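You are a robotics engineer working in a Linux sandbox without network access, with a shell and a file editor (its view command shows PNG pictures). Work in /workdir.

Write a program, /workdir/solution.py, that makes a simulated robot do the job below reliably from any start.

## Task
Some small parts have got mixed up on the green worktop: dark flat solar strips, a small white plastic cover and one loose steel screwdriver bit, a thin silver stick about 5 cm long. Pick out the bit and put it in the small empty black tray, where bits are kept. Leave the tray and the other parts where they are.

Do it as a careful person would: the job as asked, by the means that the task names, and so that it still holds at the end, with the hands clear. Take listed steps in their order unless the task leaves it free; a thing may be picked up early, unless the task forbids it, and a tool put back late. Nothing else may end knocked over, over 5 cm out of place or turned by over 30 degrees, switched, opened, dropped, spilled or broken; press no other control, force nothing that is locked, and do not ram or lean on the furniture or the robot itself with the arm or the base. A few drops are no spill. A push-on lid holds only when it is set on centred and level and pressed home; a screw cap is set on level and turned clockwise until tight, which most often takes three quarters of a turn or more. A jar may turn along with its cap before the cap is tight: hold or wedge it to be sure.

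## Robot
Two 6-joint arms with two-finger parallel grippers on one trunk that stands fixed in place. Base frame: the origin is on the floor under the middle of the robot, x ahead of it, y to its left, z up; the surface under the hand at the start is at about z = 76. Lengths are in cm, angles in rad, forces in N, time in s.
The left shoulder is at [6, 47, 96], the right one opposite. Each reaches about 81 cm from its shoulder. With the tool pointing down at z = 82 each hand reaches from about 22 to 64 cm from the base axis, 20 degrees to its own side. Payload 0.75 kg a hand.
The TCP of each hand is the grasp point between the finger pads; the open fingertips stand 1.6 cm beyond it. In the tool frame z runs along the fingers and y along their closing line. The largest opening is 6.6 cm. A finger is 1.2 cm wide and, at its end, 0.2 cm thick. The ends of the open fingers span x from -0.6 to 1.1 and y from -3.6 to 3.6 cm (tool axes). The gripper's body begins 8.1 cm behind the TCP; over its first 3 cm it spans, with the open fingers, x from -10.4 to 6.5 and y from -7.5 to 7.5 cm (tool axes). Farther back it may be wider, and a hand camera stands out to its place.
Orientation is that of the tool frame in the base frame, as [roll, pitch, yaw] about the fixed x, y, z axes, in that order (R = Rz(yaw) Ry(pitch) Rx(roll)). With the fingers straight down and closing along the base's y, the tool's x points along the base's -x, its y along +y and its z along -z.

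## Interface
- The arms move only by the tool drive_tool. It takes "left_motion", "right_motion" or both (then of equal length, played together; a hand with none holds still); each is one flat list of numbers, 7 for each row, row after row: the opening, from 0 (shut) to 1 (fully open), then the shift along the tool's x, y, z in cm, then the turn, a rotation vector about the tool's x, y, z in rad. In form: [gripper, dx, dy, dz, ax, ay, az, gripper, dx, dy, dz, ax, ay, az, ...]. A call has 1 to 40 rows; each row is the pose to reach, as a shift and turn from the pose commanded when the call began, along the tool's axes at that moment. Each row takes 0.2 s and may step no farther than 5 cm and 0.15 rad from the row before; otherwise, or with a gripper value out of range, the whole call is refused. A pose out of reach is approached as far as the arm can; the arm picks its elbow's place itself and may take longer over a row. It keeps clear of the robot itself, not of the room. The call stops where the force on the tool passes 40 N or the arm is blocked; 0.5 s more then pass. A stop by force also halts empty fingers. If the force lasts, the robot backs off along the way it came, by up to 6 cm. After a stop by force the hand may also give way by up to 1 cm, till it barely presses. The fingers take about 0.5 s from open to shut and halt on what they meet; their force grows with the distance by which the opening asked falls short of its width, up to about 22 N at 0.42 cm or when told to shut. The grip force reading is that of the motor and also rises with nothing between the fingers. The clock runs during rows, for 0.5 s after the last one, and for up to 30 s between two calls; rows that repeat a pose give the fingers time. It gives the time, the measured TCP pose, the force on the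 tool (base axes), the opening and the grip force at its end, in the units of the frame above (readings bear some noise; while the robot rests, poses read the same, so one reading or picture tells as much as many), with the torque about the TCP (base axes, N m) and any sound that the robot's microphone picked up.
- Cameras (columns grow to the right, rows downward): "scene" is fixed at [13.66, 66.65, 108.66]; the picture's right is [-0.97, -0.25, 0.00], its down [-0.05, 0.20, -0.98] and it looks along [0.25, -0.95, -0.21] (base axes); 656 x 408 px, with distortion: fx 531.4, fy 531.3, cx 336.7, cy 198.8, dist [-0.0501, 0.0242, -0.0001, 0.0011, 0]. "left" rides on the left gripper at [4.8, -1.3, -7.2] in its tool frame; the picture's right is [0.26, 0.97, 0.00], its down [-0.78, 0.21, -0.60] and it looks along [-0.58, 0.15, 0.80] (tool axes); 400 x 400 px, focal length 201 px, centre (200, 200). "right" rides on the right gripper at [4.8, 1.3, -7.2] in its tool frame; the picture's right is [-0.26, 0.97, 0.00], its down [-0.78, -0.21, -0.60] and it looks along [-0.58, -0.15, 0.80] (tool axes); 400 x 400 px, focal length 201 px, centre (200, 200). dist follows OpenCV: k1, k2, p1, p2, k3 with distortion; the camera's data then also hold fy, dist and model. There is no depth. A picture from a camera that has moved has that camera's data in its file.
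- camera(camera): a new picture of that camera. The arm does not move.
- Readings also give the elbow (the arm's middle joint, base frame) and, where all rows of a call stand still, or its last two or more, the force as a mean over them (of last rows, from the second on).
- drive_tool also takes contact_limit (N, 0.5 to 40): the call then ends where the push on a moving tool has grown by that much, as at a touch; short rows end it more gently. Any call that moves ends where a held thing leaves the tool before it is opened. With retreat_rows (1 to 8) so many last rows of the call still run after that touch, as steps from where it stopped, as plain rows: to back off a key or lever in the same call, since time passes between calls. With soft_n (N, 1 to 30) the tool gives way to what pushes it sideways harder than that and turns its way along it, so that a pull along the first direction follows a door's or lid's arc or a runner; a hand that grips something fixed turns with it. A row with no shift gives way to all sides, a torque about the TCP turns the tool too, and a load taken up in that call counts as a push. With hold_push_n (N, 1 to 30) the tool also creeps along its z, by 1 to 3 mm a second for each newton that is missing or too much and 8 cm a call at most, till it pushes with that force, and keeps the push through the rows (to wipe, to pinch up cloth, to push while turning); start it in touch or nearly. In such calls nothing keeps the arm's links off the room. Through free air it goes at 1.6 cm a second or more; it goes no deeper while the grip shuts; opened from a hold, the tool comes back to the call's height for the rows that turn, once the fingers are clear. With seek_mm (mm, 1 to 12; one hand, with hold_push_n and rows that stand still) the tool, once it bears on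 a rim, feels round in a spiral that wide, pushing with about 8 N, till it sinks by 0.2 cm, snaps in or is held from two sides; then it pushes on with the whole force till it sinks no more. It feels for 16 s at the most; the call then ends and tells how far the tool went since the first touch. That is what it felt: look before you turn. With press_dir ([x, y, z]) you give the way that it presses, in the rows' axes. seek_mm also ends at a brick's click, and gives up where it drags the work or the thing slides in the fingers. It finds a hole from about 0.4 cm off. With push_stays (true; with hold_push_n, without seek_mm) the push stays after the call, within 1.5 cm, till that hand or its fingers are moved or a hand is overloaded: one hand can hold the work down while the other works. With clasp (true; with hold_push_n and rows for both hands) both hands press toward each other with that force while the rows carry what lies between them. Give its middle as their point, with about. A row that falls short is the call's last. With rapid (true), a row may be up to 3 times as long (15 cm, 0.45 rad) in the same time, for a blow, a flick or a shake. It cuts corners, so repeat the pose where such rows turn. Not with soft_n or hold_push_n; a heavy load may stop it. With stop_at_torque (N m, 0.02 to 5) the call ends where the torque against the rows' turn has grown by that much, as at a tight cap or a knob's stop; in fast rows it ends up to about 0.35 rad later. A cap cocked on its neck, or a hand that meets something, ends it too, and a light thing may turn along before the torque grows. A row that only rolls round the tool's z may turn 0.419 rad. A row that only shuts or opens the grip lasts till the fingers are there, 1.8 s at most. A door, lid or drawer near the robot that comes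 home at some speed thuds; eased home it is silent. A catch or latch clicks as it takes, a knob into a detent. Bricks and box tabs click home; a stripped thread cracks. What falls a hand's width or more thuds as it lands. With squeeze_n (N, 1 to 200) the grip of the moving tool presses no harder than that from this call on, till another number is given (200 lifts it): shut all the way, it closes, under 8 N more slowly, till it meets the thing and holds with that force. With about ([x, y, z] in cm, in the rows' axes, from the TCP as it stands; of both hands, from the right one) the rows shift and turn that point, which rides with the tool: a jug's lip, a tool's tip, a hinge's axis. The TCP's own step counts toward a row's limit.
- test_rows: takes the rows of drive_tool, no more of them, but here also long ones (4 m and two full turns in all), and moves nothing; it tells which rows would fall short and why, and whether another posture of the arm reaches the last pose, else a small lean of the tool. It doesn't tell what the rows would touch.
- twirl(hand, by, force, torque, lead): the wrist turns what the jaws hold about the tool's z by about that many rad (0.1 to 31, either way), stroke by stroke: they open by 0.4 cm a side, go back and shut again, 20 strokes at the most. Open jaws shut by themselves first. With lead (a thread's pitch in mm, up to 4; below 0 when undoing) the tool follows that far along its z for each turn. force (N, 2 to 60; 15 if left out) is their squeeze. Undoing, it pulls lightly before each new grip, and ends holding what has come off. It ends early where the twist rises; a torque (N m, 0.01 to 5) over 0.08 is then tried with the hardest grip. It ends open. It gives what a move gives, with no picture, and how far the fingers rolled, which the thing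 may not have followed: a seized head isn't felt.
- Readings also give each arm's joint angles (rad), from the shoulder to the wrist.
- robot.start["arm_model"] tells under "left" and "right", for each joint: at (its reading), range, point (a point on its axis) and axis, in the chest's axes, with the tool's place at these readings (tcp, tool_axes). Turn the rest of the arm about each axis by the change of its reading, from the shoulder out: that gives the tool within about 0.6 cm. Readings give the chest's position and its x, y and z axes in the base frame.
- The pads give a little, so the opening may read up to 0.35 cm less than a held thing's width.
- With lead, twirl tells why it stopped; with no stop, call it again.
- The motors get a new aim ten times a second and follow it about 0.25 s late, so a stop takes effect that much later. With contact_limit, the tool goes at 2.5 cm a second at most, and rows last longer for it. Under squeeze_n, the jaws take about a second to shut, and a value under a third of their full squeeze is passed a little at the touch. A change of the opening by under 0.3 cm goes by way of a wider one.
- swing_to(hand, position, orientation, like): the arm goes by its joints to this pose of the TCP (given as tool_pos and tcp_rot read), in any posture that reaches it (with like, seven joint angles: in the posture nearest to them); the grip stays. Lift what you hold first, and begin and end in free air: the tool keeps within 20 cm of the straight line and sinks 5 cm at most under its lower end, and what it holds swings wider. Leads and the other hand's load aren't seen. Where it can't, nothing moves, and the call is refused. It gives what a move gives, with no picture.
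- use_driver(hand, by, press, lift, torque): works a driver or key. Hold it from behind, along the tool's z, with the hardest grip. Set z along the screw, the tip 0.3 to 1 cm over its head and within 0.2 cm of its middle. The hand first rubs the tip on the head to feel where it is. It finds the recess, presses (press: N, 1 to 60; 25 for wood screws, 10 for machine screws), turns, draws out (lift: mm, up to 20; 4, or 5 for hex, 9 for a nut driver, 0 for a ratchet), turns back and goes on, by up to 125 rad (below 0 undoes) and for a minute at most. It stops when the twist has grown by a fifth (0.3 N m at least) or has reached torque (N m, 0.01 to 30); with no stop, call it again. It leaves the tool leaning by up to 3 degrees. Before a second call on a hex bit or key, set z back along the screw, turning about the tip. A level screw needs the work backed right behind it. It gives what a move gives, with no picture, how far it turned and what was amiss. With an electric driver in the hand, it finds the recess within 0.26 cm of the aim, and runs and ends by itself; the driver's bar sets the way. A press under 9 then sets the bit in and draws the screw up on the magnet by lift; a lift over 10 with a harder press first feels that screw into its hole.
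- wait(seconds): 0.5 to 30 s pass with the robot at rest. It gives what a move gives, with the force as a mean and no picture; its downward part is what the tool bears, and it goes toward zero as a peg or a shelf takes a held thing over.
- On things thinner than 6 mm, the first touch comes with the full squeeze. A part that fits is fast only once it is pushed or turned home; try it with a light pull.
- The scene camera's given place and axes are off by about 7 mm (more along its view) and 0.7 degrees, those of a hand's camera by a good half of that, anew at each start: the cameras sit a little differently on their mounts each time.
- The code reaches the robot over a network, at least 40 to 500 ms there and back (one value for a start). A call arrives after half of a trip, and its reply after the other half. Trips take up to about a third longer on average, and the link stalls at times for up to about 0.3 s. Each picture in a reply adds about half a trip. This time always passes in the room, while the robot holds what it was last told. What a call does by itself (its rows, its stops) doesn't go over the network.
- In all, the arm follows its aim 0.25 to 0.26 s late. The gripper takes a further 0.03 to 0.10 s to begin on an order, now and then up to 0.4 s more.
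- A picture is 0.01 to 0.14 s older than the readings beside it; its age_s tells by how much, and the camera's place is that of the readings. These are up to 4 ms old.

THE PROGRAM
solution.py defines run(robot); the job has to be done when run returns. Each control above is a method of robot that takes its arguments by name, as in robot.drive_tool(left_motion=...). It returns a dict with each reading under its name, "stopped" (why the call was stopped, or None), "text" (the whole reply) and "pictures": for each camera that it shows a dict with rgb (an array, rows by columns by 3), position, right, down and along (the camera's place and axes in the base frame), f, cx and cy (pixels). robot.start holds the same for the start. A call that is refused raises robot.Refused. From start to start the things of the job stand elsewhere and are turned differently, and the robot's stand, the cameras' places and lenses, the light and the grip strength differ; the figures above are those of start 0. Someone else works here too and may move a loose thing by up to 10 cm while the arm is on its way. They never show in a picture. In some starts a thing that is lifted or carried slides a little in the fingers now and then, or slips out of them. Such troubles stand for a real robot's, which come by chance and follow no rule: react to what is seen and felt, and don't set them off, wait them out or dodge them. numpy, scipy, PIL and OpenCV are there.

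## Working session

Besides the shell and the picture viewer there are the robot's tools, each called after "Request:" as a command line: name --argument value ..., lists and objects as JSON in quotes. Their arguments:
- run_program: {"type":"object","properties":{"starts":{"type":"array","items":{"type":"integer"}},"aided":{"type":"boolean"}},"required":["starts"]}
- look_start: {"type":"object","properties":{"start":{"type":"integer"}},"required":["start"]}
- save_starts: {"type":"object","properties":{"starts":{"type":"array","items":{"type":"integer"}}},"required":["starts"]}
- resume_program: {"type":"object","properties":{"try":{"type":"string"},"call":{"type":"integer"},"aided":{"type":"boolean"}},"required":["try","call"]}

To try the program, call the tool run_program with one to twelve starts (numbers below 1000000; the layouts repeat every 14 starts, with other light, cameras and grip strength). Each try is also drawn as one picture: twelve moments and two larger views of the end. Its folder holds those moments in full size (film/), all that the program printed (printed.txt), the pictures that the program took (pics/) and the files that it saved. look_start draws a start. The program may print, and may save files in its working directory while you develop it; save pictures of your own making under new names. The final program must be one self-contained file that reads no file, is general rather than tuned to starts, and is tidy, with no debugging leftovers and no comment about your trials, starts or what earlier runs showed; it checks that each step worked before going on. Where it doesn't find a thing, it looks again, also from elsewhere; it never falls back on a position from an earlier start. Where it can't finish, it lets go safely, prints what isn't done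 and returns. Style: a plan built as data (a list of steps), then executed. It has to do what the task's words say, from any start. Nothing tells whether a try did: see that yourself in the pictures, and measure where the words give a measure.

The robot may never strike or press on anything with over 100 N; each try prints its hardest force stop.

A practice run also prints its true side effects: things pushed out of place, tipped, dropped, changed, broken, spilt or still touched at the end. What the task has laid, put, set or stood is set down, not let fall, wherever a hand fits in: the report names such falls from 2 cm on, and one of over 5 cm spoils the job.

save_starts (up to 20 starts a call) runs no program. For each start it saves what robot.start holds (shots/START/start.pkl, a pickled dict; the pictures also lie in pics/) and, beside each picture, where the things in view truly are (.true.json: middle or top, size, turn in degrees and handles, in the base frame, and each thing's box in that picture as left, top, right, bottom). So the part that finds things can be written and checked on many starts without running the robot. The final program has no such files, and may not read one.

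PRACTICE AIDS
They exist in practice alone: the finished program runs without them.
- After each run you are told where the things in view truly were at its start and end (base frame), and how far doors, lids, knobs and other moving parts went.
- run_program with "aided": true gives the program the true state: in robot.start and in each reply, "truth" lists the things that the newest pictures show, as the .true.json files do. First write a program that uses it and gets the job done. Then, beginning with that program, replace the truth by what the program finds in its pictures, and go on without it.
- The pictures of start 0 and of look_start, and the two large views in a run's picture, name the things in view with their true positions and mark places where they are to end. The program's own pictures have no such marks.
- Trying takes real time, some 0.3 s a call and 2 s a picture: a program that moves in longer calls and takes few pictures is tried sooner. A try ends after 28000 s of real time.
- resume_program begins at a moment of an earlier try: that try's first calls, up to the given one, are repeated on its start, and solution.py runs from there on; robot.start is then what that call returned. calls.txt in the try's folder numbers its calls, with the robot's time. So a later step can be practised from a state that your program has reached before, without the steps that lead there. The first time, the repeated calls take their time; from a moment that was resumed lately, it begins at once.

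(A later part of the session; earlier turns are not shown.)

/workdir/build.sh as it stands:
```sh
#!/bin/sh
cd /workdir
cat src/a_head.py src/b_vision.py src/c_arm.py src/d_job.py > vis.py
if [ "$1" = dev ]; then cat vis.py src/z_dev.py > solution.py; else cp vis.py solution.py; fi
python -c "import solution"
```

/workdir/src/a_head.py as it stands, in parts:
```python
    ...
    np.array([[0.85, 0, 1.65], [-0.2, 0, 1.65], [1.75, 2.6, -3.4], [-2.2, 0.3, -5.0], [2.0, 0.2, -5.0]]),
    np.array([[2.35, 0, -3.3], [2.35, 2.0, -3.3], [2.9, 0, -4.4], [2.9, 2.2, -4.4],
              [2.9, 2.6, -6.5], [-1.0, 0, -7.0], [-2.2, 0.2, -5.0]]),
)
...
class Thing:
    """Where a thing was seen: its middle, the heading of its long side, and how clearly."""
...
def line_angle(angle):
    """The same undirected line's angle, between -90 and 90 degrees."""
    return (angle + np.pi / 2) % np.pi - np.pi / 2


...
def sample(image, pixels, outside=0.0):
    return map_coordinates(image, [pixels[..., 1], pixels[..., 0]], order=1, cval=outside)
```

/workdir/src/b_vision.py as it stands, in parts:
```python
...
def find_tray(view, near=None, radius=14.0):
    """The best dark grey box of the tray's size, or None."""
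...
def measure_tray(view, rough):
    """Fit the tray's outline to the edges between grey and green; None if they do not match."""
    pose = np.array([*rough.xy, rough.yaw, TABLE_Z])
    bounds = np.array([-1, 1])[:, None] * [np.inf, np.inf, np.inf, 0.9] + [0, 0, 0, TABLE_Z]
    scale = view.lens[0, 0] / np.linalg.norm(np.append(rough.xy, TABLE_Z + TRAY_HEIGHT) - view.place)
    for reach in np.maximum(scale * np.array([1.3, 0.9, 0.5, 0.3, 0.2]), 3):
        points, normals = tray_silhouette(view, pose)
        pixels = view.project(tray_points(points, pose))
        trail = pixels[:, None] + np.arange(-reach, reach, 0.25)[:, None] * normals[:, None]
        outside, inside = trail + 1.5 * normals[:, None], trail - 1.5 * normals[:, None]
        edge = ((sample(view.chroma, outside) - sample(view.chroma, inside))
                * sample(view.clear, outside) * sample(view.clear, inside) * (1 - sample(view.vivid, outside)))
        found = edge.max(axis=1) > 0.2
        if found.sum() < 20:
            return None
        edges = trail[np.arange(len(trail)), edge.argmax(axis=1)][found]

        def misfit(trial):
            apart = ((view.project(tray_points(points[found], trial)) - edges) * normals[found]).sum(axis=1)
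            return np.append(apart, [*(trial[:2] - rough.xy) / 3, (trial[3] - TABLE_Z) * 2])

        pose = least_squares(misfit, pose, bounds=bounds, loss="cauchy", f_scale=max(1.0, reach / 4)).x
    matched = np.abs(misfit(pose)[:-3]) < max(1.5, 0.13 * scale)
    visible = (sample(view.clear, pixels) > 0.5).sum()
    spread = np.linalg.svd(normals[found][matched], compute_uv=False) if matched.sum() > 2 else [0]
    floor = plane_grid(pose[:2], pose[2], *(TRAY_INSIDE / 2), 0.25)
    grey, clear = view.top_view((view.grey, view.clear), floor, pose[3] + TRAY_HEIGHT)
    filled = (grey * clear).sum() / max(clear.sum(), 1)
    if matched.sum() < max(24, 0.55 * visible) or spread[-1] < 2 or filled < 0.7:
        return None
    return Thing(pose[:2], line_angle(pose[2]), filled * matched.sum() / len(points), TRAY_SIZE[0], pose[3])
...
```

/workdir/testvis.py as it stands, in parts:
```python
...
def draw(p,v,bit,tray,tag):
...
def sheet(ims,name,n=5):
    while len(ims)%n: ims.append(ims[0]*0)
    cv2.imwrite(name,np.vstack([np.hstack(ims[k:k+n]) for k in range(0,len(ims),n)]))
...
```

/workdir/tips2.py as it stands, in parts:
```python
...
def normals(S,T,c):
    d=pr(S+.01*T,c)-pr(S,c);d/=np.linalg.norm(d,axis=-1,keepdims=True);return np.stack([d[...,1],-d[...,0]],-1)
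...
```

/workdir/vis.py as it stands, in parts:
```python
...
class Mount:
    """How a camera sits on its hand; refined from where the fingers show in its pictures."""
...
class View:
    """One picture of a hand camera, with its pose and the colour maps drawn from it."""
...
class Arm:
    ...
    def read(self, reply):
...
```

View /workdir/pics/a.png

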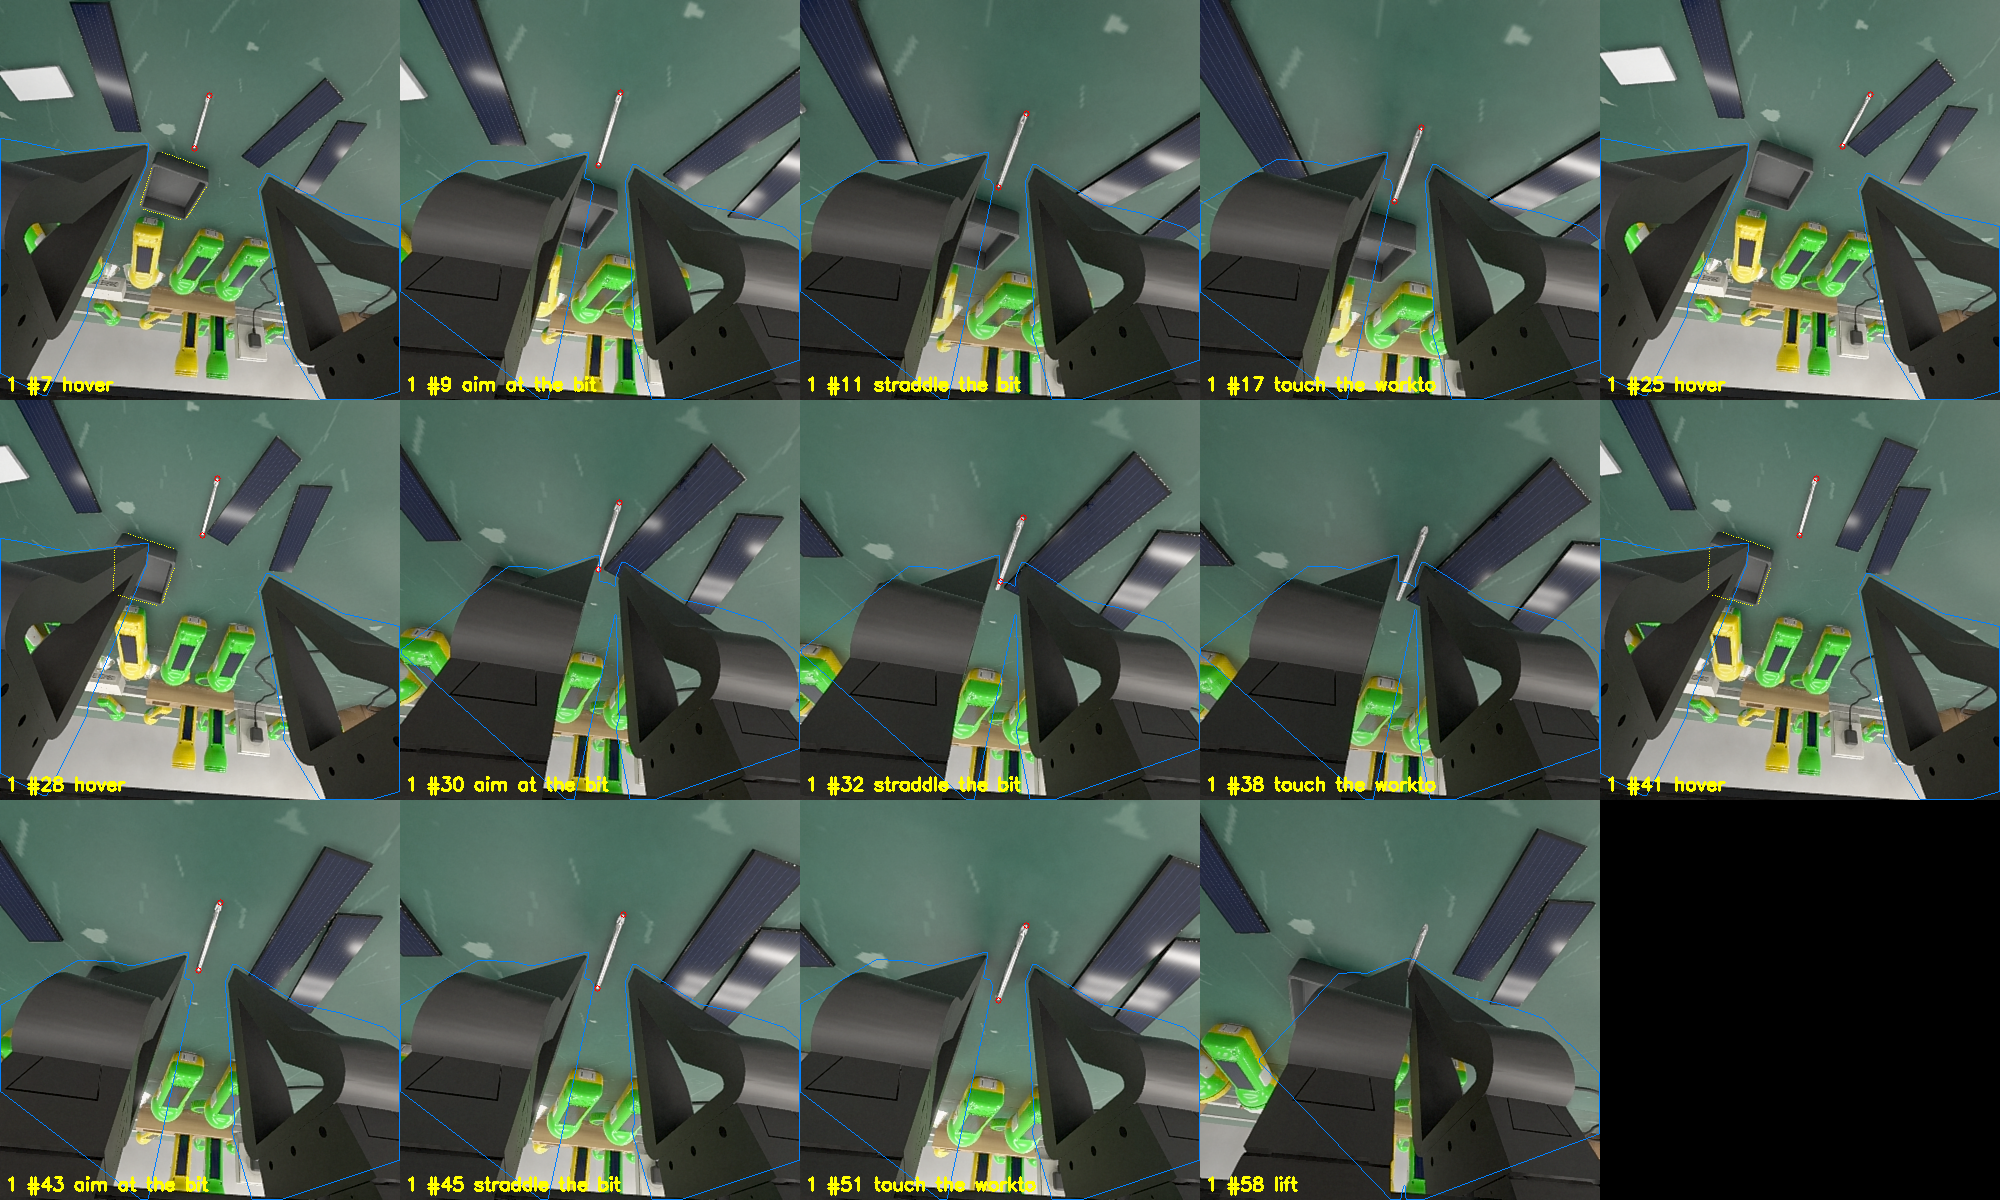

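View /workdir/pics/sheet.png

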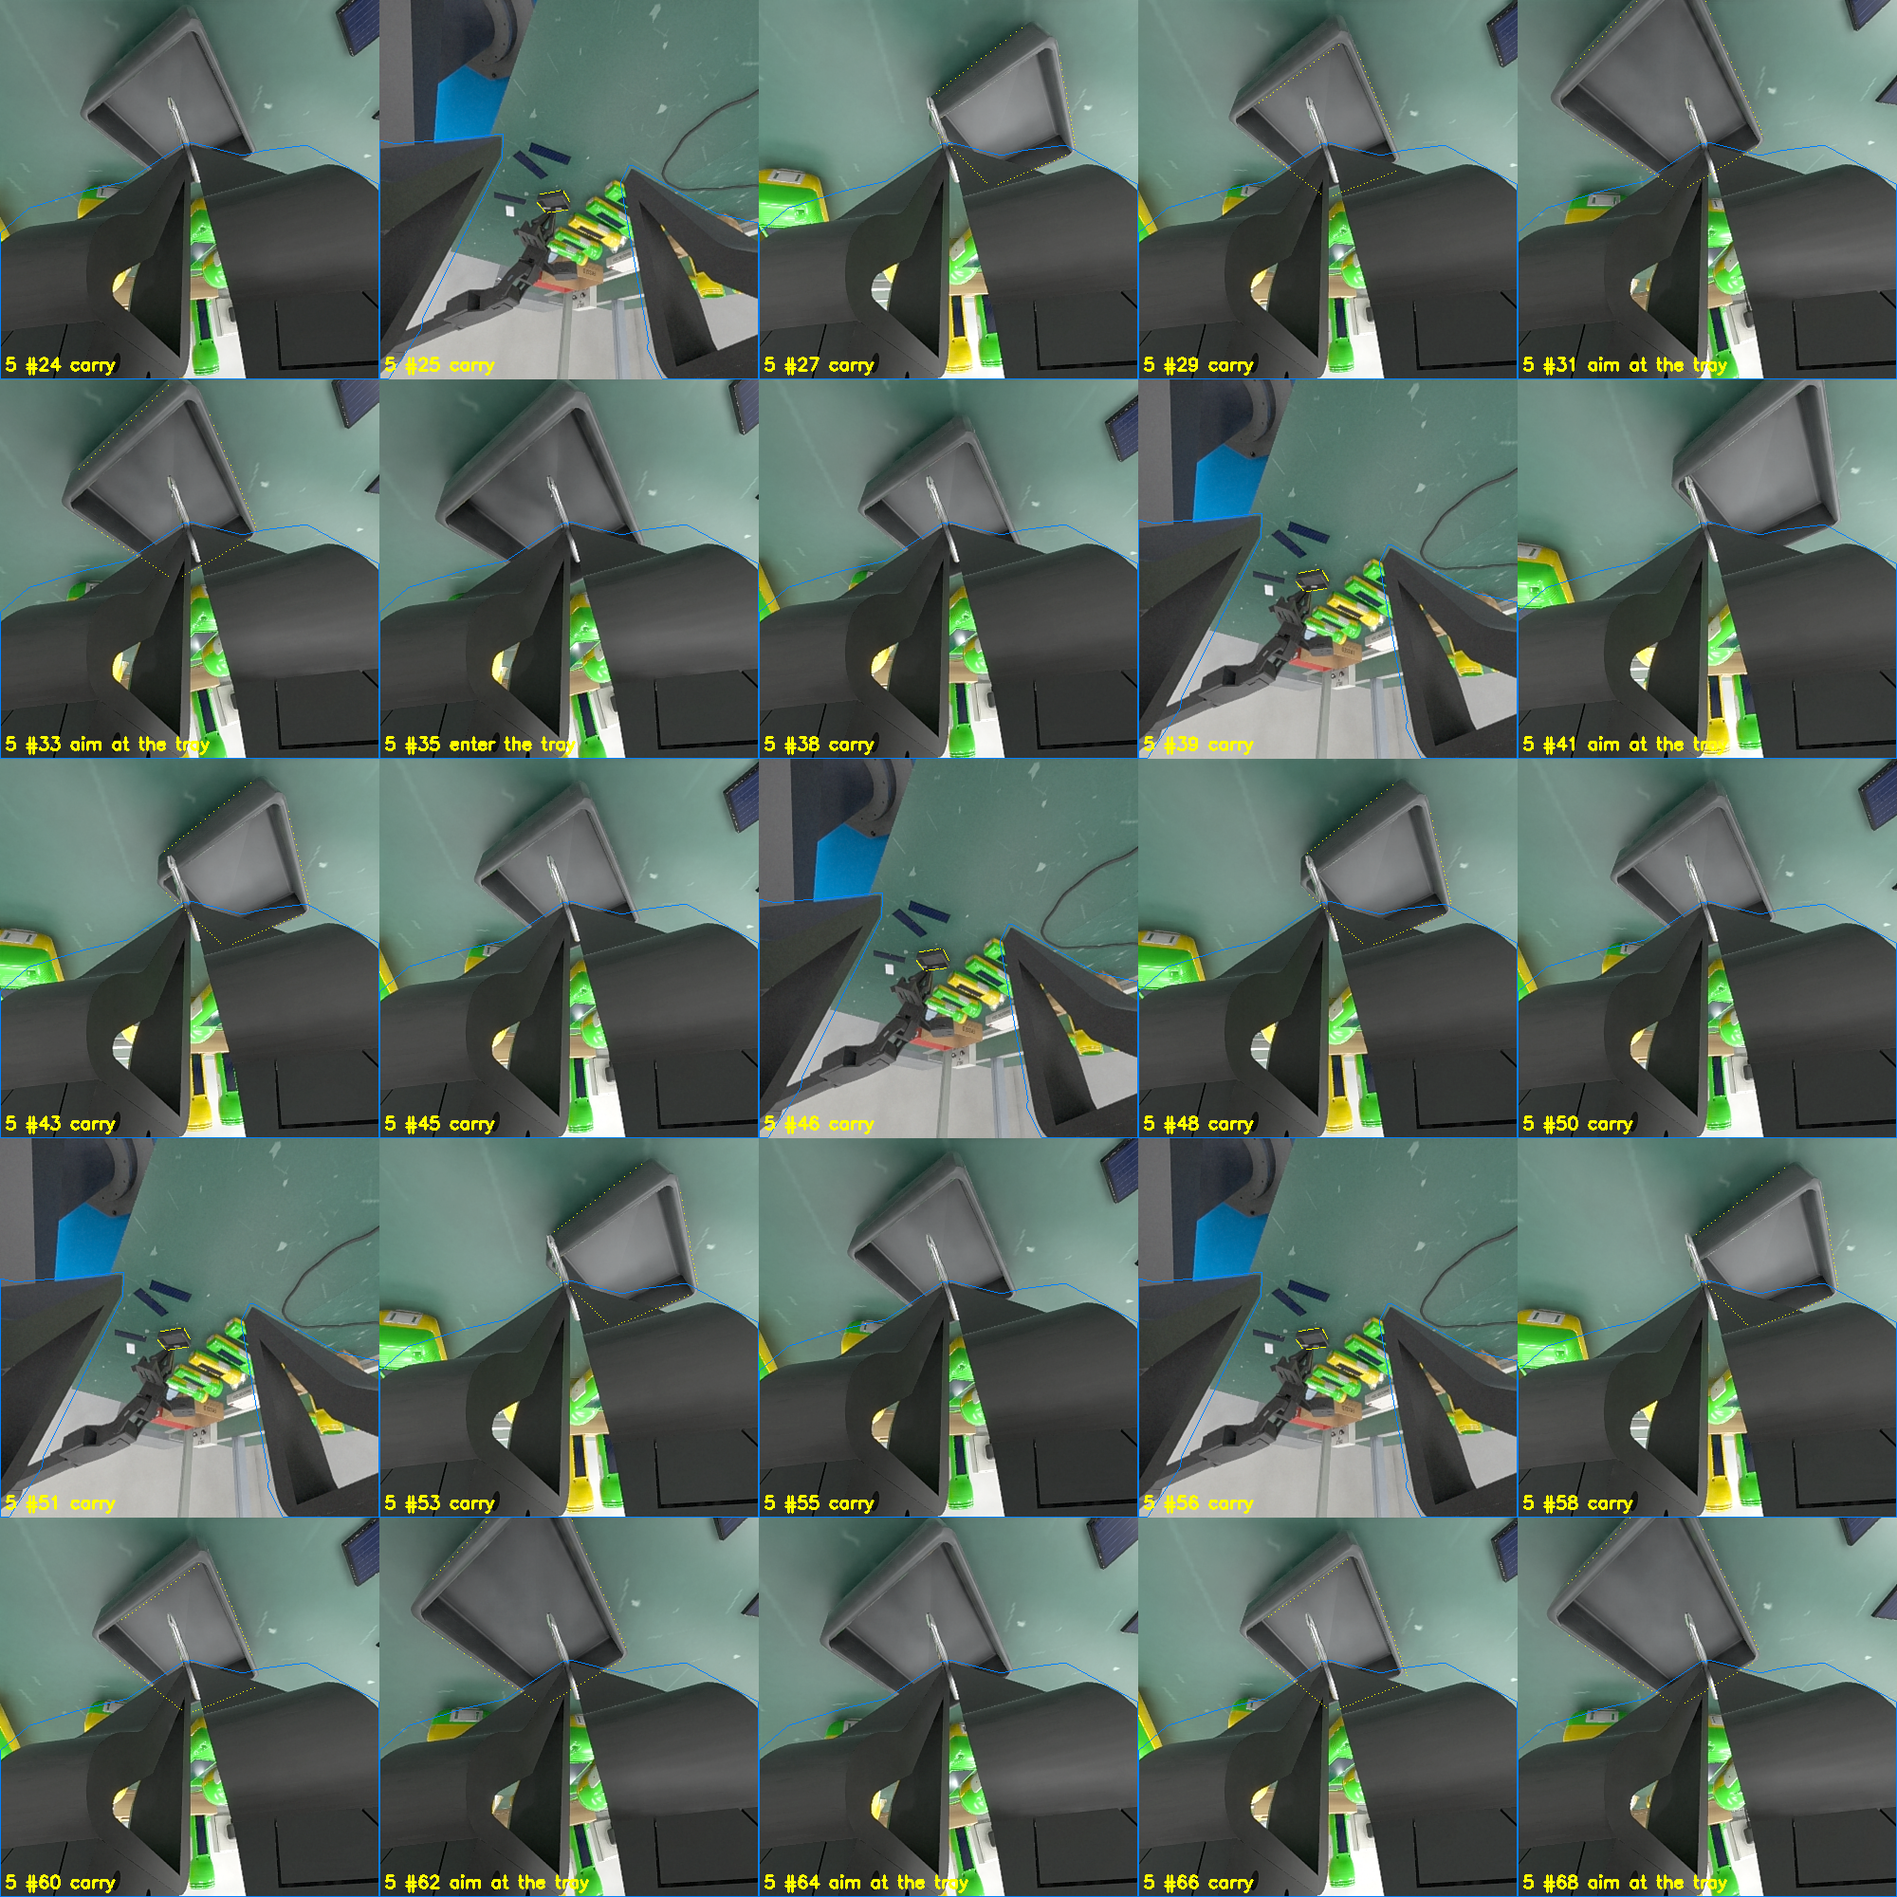

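```bash
cd /workdir && cat > maps.py <<'E'
import pickle,sys
from testvis import *
ims=[]
for a in sys.argv[1:]:
    run,n=a.split(':');e=pickle.load(open('runs/'+run+'/log.pkl','rb'))[int(n)-1]
    h=e['side'];p=e['r']['pictures'][h];m=Mount(h);m.place=e['mount'];v=View(p,m,e['width'])
    g=lambda x:cv2.cvtColor(np.clip(x*190,0,255).astype(np.uint8),cv2.COLOR_GRAY2BGR)
    ims+=[i[:250] for i in(p['rgb'][...,::-1],g(v.chroma),g(v.green),g(v.grey))]
sheet(ims,'pics/a.png',4)
E
python maps.py 007_start5:24 007_start5:35 007_start2:33 006_start12:27; grep -n "enter" -A6 runs/007_start2/dev.txt | sed 's/lag.*Fz/Fz/' | cut -c1-150 | head -30; sed -n 15,25p runs/007_start1/calls.txt
cat > solution.py <<'E'
def run(robot):
    r=robot.camera(camera='left')
    print([(t['name'],t['centre'],t['yaw']) for t in r['truth'] if t['name']=='spare bit'], robot.start.get('left_grip_width'))
E
```

```text
80:enter the tray
81-   move right # 34 t 52.5 [48.92  1.56 77.47] err [0.06 0.1  0.  ] att [ 1.89 -0.35  0.24] e [ 0.01 -0.   -0.  ] Fz 4.82 w 0.24 d 56.5
82-      offset -0.20000000000000195
83-      measure_tray None
84-  SETBACK the tray is not under the hand
85-carry
86-   move right # 36 t 54.0 [48.98  1.66 79.17] err [-0.15 -0.01 -0.29] att [ 1.89 -0.34  0.24] e None Fz -8.83 w 0.24 d 56.6
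--
99:enter the tray
100-   move right # 41 t 58.9 [49.05  1.63 77.47] err [0.06 0.06 0.05] att [ 1.95 -0.41  0.16] e [-0.   -0.01 -0.  ] Fz 4.41 w 0.24 d 56.3
101-      offset -0.240000000000002
102-      measure_tray None
103-  SETBACK the tray is not under the hand
104-carry
105-   move right # 43 t 60.4 [49.11  1.68 79.17] err [-0.11 -0.01 -0.41] att [ 1.96 -0.4   0.16] e None Fz -8.24 w 0.24 d 56.5
--
119:enter the tray
120-   move right # 48 t 64.7 [49.08  1.56 77.47] err [-0.02  0.06 -0.04] att [ 1.96 -0.4   0.16] e [ 0.  0. -0.] Fz 4.81 w 0.24 d 56.3
121-      offset -0.240000000000002
122-      measure_tray None
123-  SETBACK the tray is not under the hand
124-carry
125-   move right # 50 t 66.2 [49.06  1.62 79.17] err [-0.09 -0.07 -0.28] att [ 1.96 -0.4   0.16] e None Fz -8.23 w 0.24 d 56.4
--
139:enter the tray
140-   move right # 55 t 70.6 [49.04  1.57 77.47] err [-0.07  0.1   0.17] att [ 1.95 -0.41  0.16] e [-0.   -0.01  0.  ] Fz 5.28 w 0.24 d 56.2
141-      offset -0.240000000000002
142-      measure_tray (array([48.1,  1.2]), -74, 's 0.31 L 7.5 z -0.1')
143-set down
144-      row h 1.14 [48.99  1.65] Fz 4.83 w 0.24
15 29.1 s drive_tool
16 30.3 s drive_tool
17 30.4 s camera
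18 31.9 s drive_tool
19 33.9 s drive_tool
20 35.2 s drive_tool
21 37.2 s drive_tool
22 40.3 s drive_tool
23 43.4 s drive_tool
24 44.6 s drive_tool
25 44.8 s camera
```

View /workdir/pics/a.png

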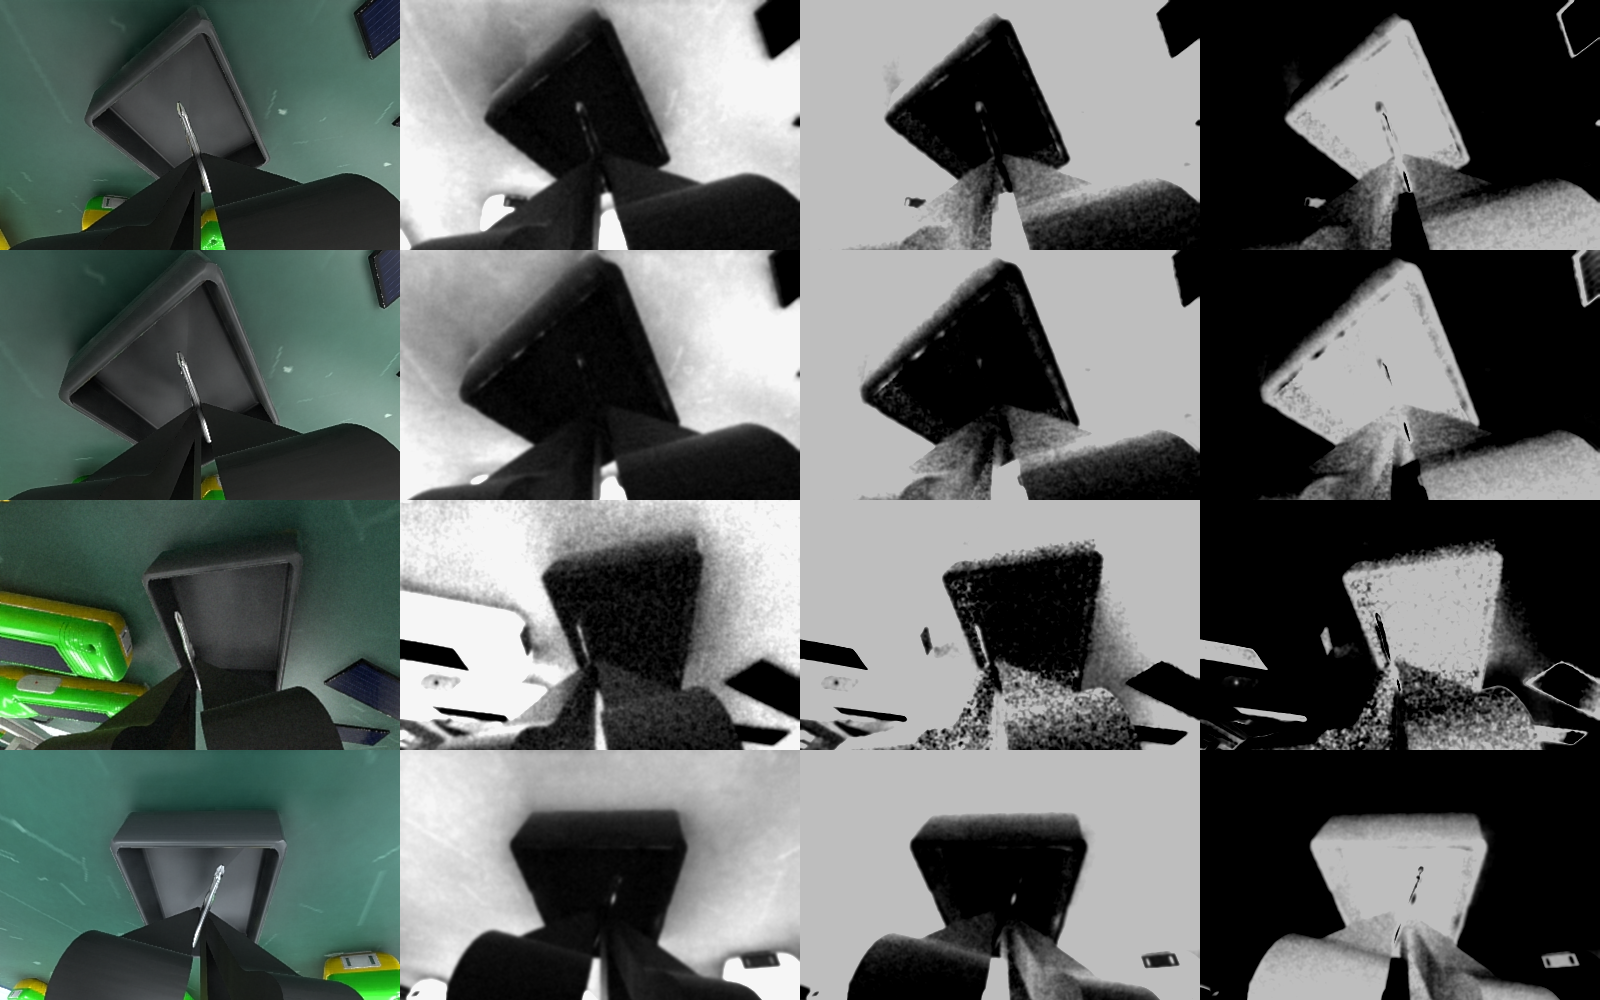

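Request:
resume_program --try "007_start1" --call 20 --aided true

```text
start 1: the program ran to its end; ended at 35 s after 1 calls; force stops 0; side effects: none; picture: runs/008_start1/film.png
truly, at the start (base frame, cm): spare bit middle [33.5, 2.0, 76.2], turned -90.0 degrees; bit box middle [41.7, 0.9, 77.1], turned -8.0 degrees; plug cover middle [34.0, -11.5, 76.2], turned -70.0 degrees; yellow-ringed torch plug slider middle [52.2, -20.3, 78.9], slid to 0.0 (shut 0.0, open 1.6); solar panel middle [34.0, 15.0, 76.1], turned 10.0 degrees; solar panel middle [32.0, 9.5, 76.1], turned -20.0 degrees; solar panel middle [32.0, -5.5, 76.1], turned 15.0 degrees; green-ringed torch middle [58.5, -11.5, 78.3], turned -92.0 degrees; yellow-ringed torch middle [58.5, -20.0, 78.3], turned 93.0 degrees; yellow-ringed torch switch middle [60.7, -19.9, 80.4], slid to -0.0 (shut 0.0, open 0.5); unscrewed torch middle [58.0, -1.0, 78.3], turned -89.0 degrees; unscrewed torch middle [58.0, 16.0, 78.3], turned -86.0 degrees; unscrewed torch middle [58.0, 7.5, 78.3], turned -94.0 degrees; lens ring middle [66.5, -19.6, 79.1], turned 93.0 degrees; lens ring middle [66.5, -11.7, 79.1], turned -92.0 degrees; wiping cloth middle [55.8, -36.5, 76.1], its own corners [[48.8, -29.9, 76.1], [49.6, -42.5, 76.3], [62.0, -42.8, 76.4], [61.4, -30.2, 76.2]], 100% lying open
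truly, at the end (base frame, cm): spare bit middle [33.5, 2.0, 76.2], turned -90.0 degrees; bit box middle [41.7, 0.9, 77.1], turned -8.0 degrees; solar panel middle [32.0, 9.5, 76.1], turned -20.0 degrees; solar panel middle [32.0, -5.5, 76.1], turned 15.0 degrees; solar panel middle [34.0, 15.0, 76.1], turned 10.0 degrees; plug cover middle [34.0, -11.5, 76.2], turned -70.0 degrees; unscrewed torch middle [58.0, -1.0, 78.3], turned -89.0 degrees; unscrewed torch middle [58.0, 7.5, 78.3], turned -94.0 degrees; unscrewed torch middle [58.0, 16.0, 78.3], turned -86.0 degrees; green-ringed torch middle [58.5, -11.5, 78.3], turned -92.0 degrees; yellow-ringed torch plug slider middle [52.2, -20.3, 78.9], slid to 0.0 (shut 0.0, open 1.6); yellow-ringed torch middle [58.5, -20.0, 78.3], turned 93.0 degrees; wiping cloth middle [55.8, -36.5, 76.1], its own corners [[48.8, -29.9, 76.1], [49.6, -42.5, 76.3], [62.0, -42.8, 76.4], [61.4, -30.2, 76.2]], 100% lying open; yellow-ringed torch switch middle [60.7, -19.9, 80.4], slid to -0.0 (shut 0.0, open 0.5); lens ring middle [66.5, -19.6, 79.1], turned 93.0 degrees; lens ring middle [73.5, 8.0, 76.7], turned -90.0 degrees
truly, parts that move: yellow-ringed torch plug slider slides from 0 (shut) to 16 (open) mm: 0 at the start, 0 to 0 on the way, 0 at the end; yellow-ringed torch switch slides from 0 (shut) to 5 (open) mm: -0 at the start, -0 to -0 on the way, -0 at the end
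[('spare bit', [33.5, 2.0, 76.2], -90.0)] 1.02
```

```bash
cd /workdir && cat > solution.py <<'E'
def show(robot,tag):
    r=robot.camera(camera='left')
    print(tag,[(t['centre'],t['yaw']) for t in r['truth'] if t['name']=='spare bit'])
def run(robot):
    show(robot,'before')
    for g in (0.1,0.05,0):
        r=robot.drive_tool(left_motion=[g,0,0,0,0,0,0]*2);print(r['left_grip_width'],r['left_grip_force'],r['left_ft_force']);show(robot,g)
E
```

```text
(no output)
```

Request:
resume_program --try "007_start1" --call 21 --aided true

```text
start 1: the program ran to its end; ended at 43 s after 7 calls; force stops 0; side effects: none; picture: runs/009_start1/film.png
truly, at the start (base frame, cm): spare bit middle [33.5, 2.0, 76.2], turned -90.0 degrees; bit box middle [41.7, 0.9, 77.1], turned -8.0 degrees; plug cover middle [34.0, -11.5, 76.2], turned -70.0 degrees; yellow-ringed torch plug slider middle [52.2, -20.3, 78.9], slid to 0.0 (shut 0.0, open 1.6); solar panel middle [34.0, 15.0, 76.1], turned 10.0 degrees; solar panel middle [32.0, 9.5, 76.1], turned -20.0 degrees; solar panel middle [32.0, -5.5, 76.1], turned 15.0 degrees; green-ringed torch middle [58.5, -11.5, 78.3], turned -92.0 degrees; yellow-ringed torch middle [58.5, -20.0, 78.3], turned 93.0 degrees; yellow-ringed torch switch middle [60.7, -19.9, 80.4], slid to -0.0 (shut 0.0, open 0.5); unscrewed torch middle [58.0, -1.0, 78.3], turned -89.0 degrees; unscrewed torch middle [58.0, 16.0, 78.3], turned -86.0 degrees; unscrewed torch middle [58.0, 7.5, 78.3], turned -94.0 degrees; lens ring middle [66.5, -19.6, 79.1], turned 93.0 degrees; lens ring middle [66.5, -11.7, 79.1], turned -92.0 degrees; wiping cloth middle [55.8, -36.5, 76.1], its own corners [[48.8, -29.9, 76.1], [49.6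, -42.5, 76.3], [62.0, -42.8, 76.4], [61.4, -30.2, 76.2]], 100% lying open
truly, at the end (base frame, cm): spare bit middle [33.3, 5.9, 76.2], turned -93.0 degrees; bit box middle [41.7, 0.9, 77.1], turned -8.0 degrees; solar panel middle [32.0, 9.5, 76.1], turned -20.0 degrees; solar panel middle [32.0, -5.5, 76.1], turned 15.0 degrees; solar panel middle [34.0, 15.0, 76.1], turned 10.0 degrees; plug cover middle [34.0, -11.5, 76.2], turned -70.0 degrees; unscrewed torch middle [58.0, -1.0, 78.3], turned -89.0 degrees; unscrewed torch middle [58.0, 7.5, 78.3], turned -94.0 degrees; unscrewed torch middle [58.0, 16.0, 78.3], turned -86.0 degrees; green-ringed torch middle [58.5, -11.5, 78.3], turned -92.0 degrees; yellow-ringed torch plug slider middle [52.2, -20.3, 78.9], slid to 0.0 (shut 0.0, open 1.6); yellow-ringed torch middle [58.5, -20.0, 78.3], turned 93.0 degrees; wiping cloth middle [55.8, -36.5, 76.1], its own corners [[48.8, -29.9, 76.1], [49.6, -42.5, 76.3], [62.0, -42.8, 76.4], [61.4, -30.2, 76.2]], 100% lying open; yellow-ringed torch switch middle [60.7, -19.9, 80.4], slid to -0.0 (shut 0.0, open 0.5); lens ring middle [66.5, -11.7, 79.1], turned -92.0 degrees; lens ring middle [66.5, -19.6, 79.1], turned 93.0 degrees
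truly, parts that move: yellow-ringed torch plug slider slides from 0 (shut) to 16 (open) mm: 0 at the start, 0 to 0 on the way, 0 at the end; yellow-ringed torch switch slides from 0 (shut) to 5 (open) mm: -0 at the start, -0 to -0 on the way, -0 at the end
before [([33.3, 5.9, 76.2], -93.0)]
0.61 0.0 [3.6, -7.3, 0.3]
0.1 [([33.3, 5.9, 76.2], -93.0)]
0.38 0.1 [-5.2, 9.2, -0.5]
0.05 [([33.3, 5.9, 76.2], -93.0)]
0.0 26.0 [-0.6, 1.4, 0.5]
0 [([33.3, 5.9, 76.2], -93.0)]
```

Request:
resume_program --try "007_start1" --call 20 --aided true

```text
start 1: the program ran to its end; ended at 40 s after 7 calls; force stops 0; side effects: spare bit is still touched; picture: runs/010_start1/film.png
truly, at the start (base frame, cm): spare bit middle [33.5, 2.0, 76.2], turned -90.0 degrees; bit box middle [41.7, 0.9, 77.1], turned -8.0 degrees; plug cover middle [34.0, -11.5, 76.2], turned -70.0 degrees; yellow-ringed torch plug slider middle [52.2, -20.3, 78.9], slid to 0.0 (shut 0.0, open 1.6); solar panel middle [34.0, 15.0, 76.1], turned 10.0 degrees; solar panel middle [32.0, 9.5, 76.1], turned -20.0 degrees; solar panel middle [32.0, -5.5, 76.1], turned 15.0 degrees; green-ringed torch middle [58.5, -11.5, 78.3], turned -92.0 degrees; yellow-ringed torch middle [58.5, -20.0, 78.3], turned 93.0 degrees; yellow-ringed torch switch middle [60.7, -19.9, 80.4], slid to -0.0 (shut 0.0, open 0.5); unscrewed torch middle [58.0, -1.0, 78.3], turned -89.0 degrees; unscrewed torch middle [58.0, 16.0, 78.3], turned -86.0 degrees; unscrewed torch middle [58.0, 7.5, 78.3], turned -94.0 degrees; lens ring middle [66.5, -19.6, 79.1], turned 93.0 degrees; lens ring middle [66.5, -11.7, 79.1], turned -92.0 degrees; wiping cloth middle [55.8, -36.5, 76.1], its own corners [[48.8,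 -29.9, 76.1], [49.6, -42.5, 76.3], [62.0, -42.8, 76.4], [61.4, -30.2, 76.2]], 100% lying open
truly, at the end (base frame, cm): spare bit middle [33.5, 2.4, 76.2], turned 90.0 degrees; bit box middle [41.7, 0.9, 77.1], turned -8.0 degrees; solar panel middle [32.0, 9.5, 76.1], turned -20.0 degrees; solar panel middle [32.0, -5.5, 76.1], turned 15.0 degrees; solar panel middle [34.0, 15.0, 76.1], turned 10.0 degrees; plug cover middle [34.0, -11.5, 76.2], turned -70.0 degrees; unscrewed torch middle [58.0, -1.0, 78.3], turned -89.0 degrees; unscrewed torch middle [58.0, 7.5, 78.3], turned -94.0 degrees; unscrewed torch middle [58.0, 16.0, 78.3], turned -86.0 degrees; green-ringed torch middle [58.5, -11.5, 78.3], turned -92.0 degrees; yellow-ringed torch plug slider middle [52.2, -20.3, 78.9], slid to 0.0 (shut 0.0, open 1.6); yellow-ringed torch middle [58.5, -20.0, 78.3], turned 93.0 degrees; wiping cloth middle [55.8, -36.5, 76.1], its own corners [[48.8, -29.9, 76.1], [49.6, -42.5, 76.3], [62.0, -42.8, 76.4], [61.4, -30.2, 76.2]], 100% lying open; yellow-ringed torch switch middle [60.7, -19.9, 80.4], slid to -0.0 (shut 0.0, open 0.5); lens ring middle [66.5, -11.7, 79.1], turned -92.0 degrees; lens ring middle [66.5, -19.6, 79.1], turned 93.0 degrees
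truly, parts that move: yellow-ringed torch plug slider slides from 0 (shut) to 16 (open) mm: 0 at the start, 0 to 0 on the way, 0 at the end; yellow-ringed torch switch slides from 0 (shut) to 5 (open) mm: -0 at the start, -0 to -0 on the way, -0 at the end
before [([33.5, 2.0, 76.2], -90.0)]
0.77 2.1 [-3.7, 8.0, 11.0]
0.1 [([33.5, 2.4, 76.2], 89.0)]
0.51 4.3 [-0.5, 0.3, 12.9]
0.05 [([33.5, 2.4, 76.2], 89.0)]
0.26 33.0 [-2.9, 6.5, 10.0]
0 [([33.5, 2.4, 76.2], 90.0)]
```

```bash
cd /workdir && cat > sub.py <<'E'
def sub(f,*pairs):
    s=open(f).read()
    for a,b in pairs:
        assert s.count(a)==1,(f,a,s.count(a))
        s=s.replace(a,b)
    open(f,'w').write(s)
E
python - <<'E'
from sub import sub
sub('src/a_head.py',("""    np.array([[2.35, 0, -3.3], [2.35, 2.0, -3.3], [2.9, 0, -4.4], [2.9, 2.2, -4.4],
              [2.9, 2.6, -6.5], [-1.0, 0, -7.0], [-2.2, 0.2, -5.0]]),""","""    np.array([[2.35, 0.25, -3.3], [2.35, 2.0, -3.3], [2.9, 0.25, -4.4], [2.9, 2.2, -4.4],
              [2.9, 2.6, -6.5], [-1.0, 0.25, -7.0], [-2.2, 0.25, -5.0]]),"""))
sub('src/b_vision.py',
("""        outside, inside = trail + 1.5 * normals[:, None], trail - 1.5 * normals[:, None]
        edge = ((sample(view.chroma, outside) - sample(view.chroma, inside))
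""","""        outside, inside = trail + gap * normals[:, None], trail - gap * normals[:, None]
        edge = ((sample(colour, outside) - sample(colour, inside))
"""),
("""    for reach in np.maximum(""","""    gap = max(1.5, 0.17 * scale)
    colour = cv2.GaussianBlur((view.chroma + 2 * view.green) / 3, (0, 0), gap / 3)
    for reach in np.maximum("""),
("max(1.5, 0.13 * scale)","max(1.5, 0.2 * scale)"))
E
./build.sh dev
cat > ttray.py <<'E'
import pickle,sys,glob
from testvis import *
ims=[];n=bad=0
for run in sys.argv[1:]:
    L=pickle.load(open('runs/'+run+'/log.pkl','rb'))
    ref=[t for e in L if e['step'] in('aim at the tray','enter the tray') for k,t in e.get('det',[]) if t and k=='measure_tray']
    xy=np.median([t['xy'] for t in ref],axis=0);yaw=ref[-1]['yaw'];out=[]
    side=[e['side'] for e in L if e['step']=='grip'][-1]
    for i,e in enumerate(L):
        if e['call']=='camera' and e['side']==side and e['step'] in('carry','aim at the tray','enter the tray','check'):
            h=e['side'];p=e['r']['pictures'][h];m=Mount(h);m.place=e['mount'];v=View(p,m,e['width'])
            a=find_tray(v,xy) if e['step'] in('carry','check') else measure_tray(v,Thing(xy+[.4,-.4],yaw+.05,1))
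            n+=1;b=not a or np.linalg.norm(a.xy-xy)>.6 or abs(line_angle(a.yaw-yaw))>.1;bad+=b
            out.append(f"{i+1}{e['step'][0]}:"+(f"{(a.xy-xy).round(1)} {np.degrees(line_angle(a.yaw-yaw)):.0f} s{a.score:.2f} z{a.base_z-76:.1f}" if a else 'NONE'))
            if b: ims.append(draw(p,v,None,a,f'{run} {i+1}'))
    print(run,' | '.join(out[:14]))
print(n,bad)
if ims:sheet(ims[:20],'pics/sheet.png')
E
python ttray.py 006_start0 006_start4 006_start12 007_start1 007_start2 007_start3 007_start5 007_start6 007_start7
```

```text
Traceback (most recent call last):
  File "/workdir/ttray.py", line 8, in <module>
    side=[e['side'] for e in L if e['step']=='grip'][-1]
          ~^^^^^^^^
KeyError: 'side'
```

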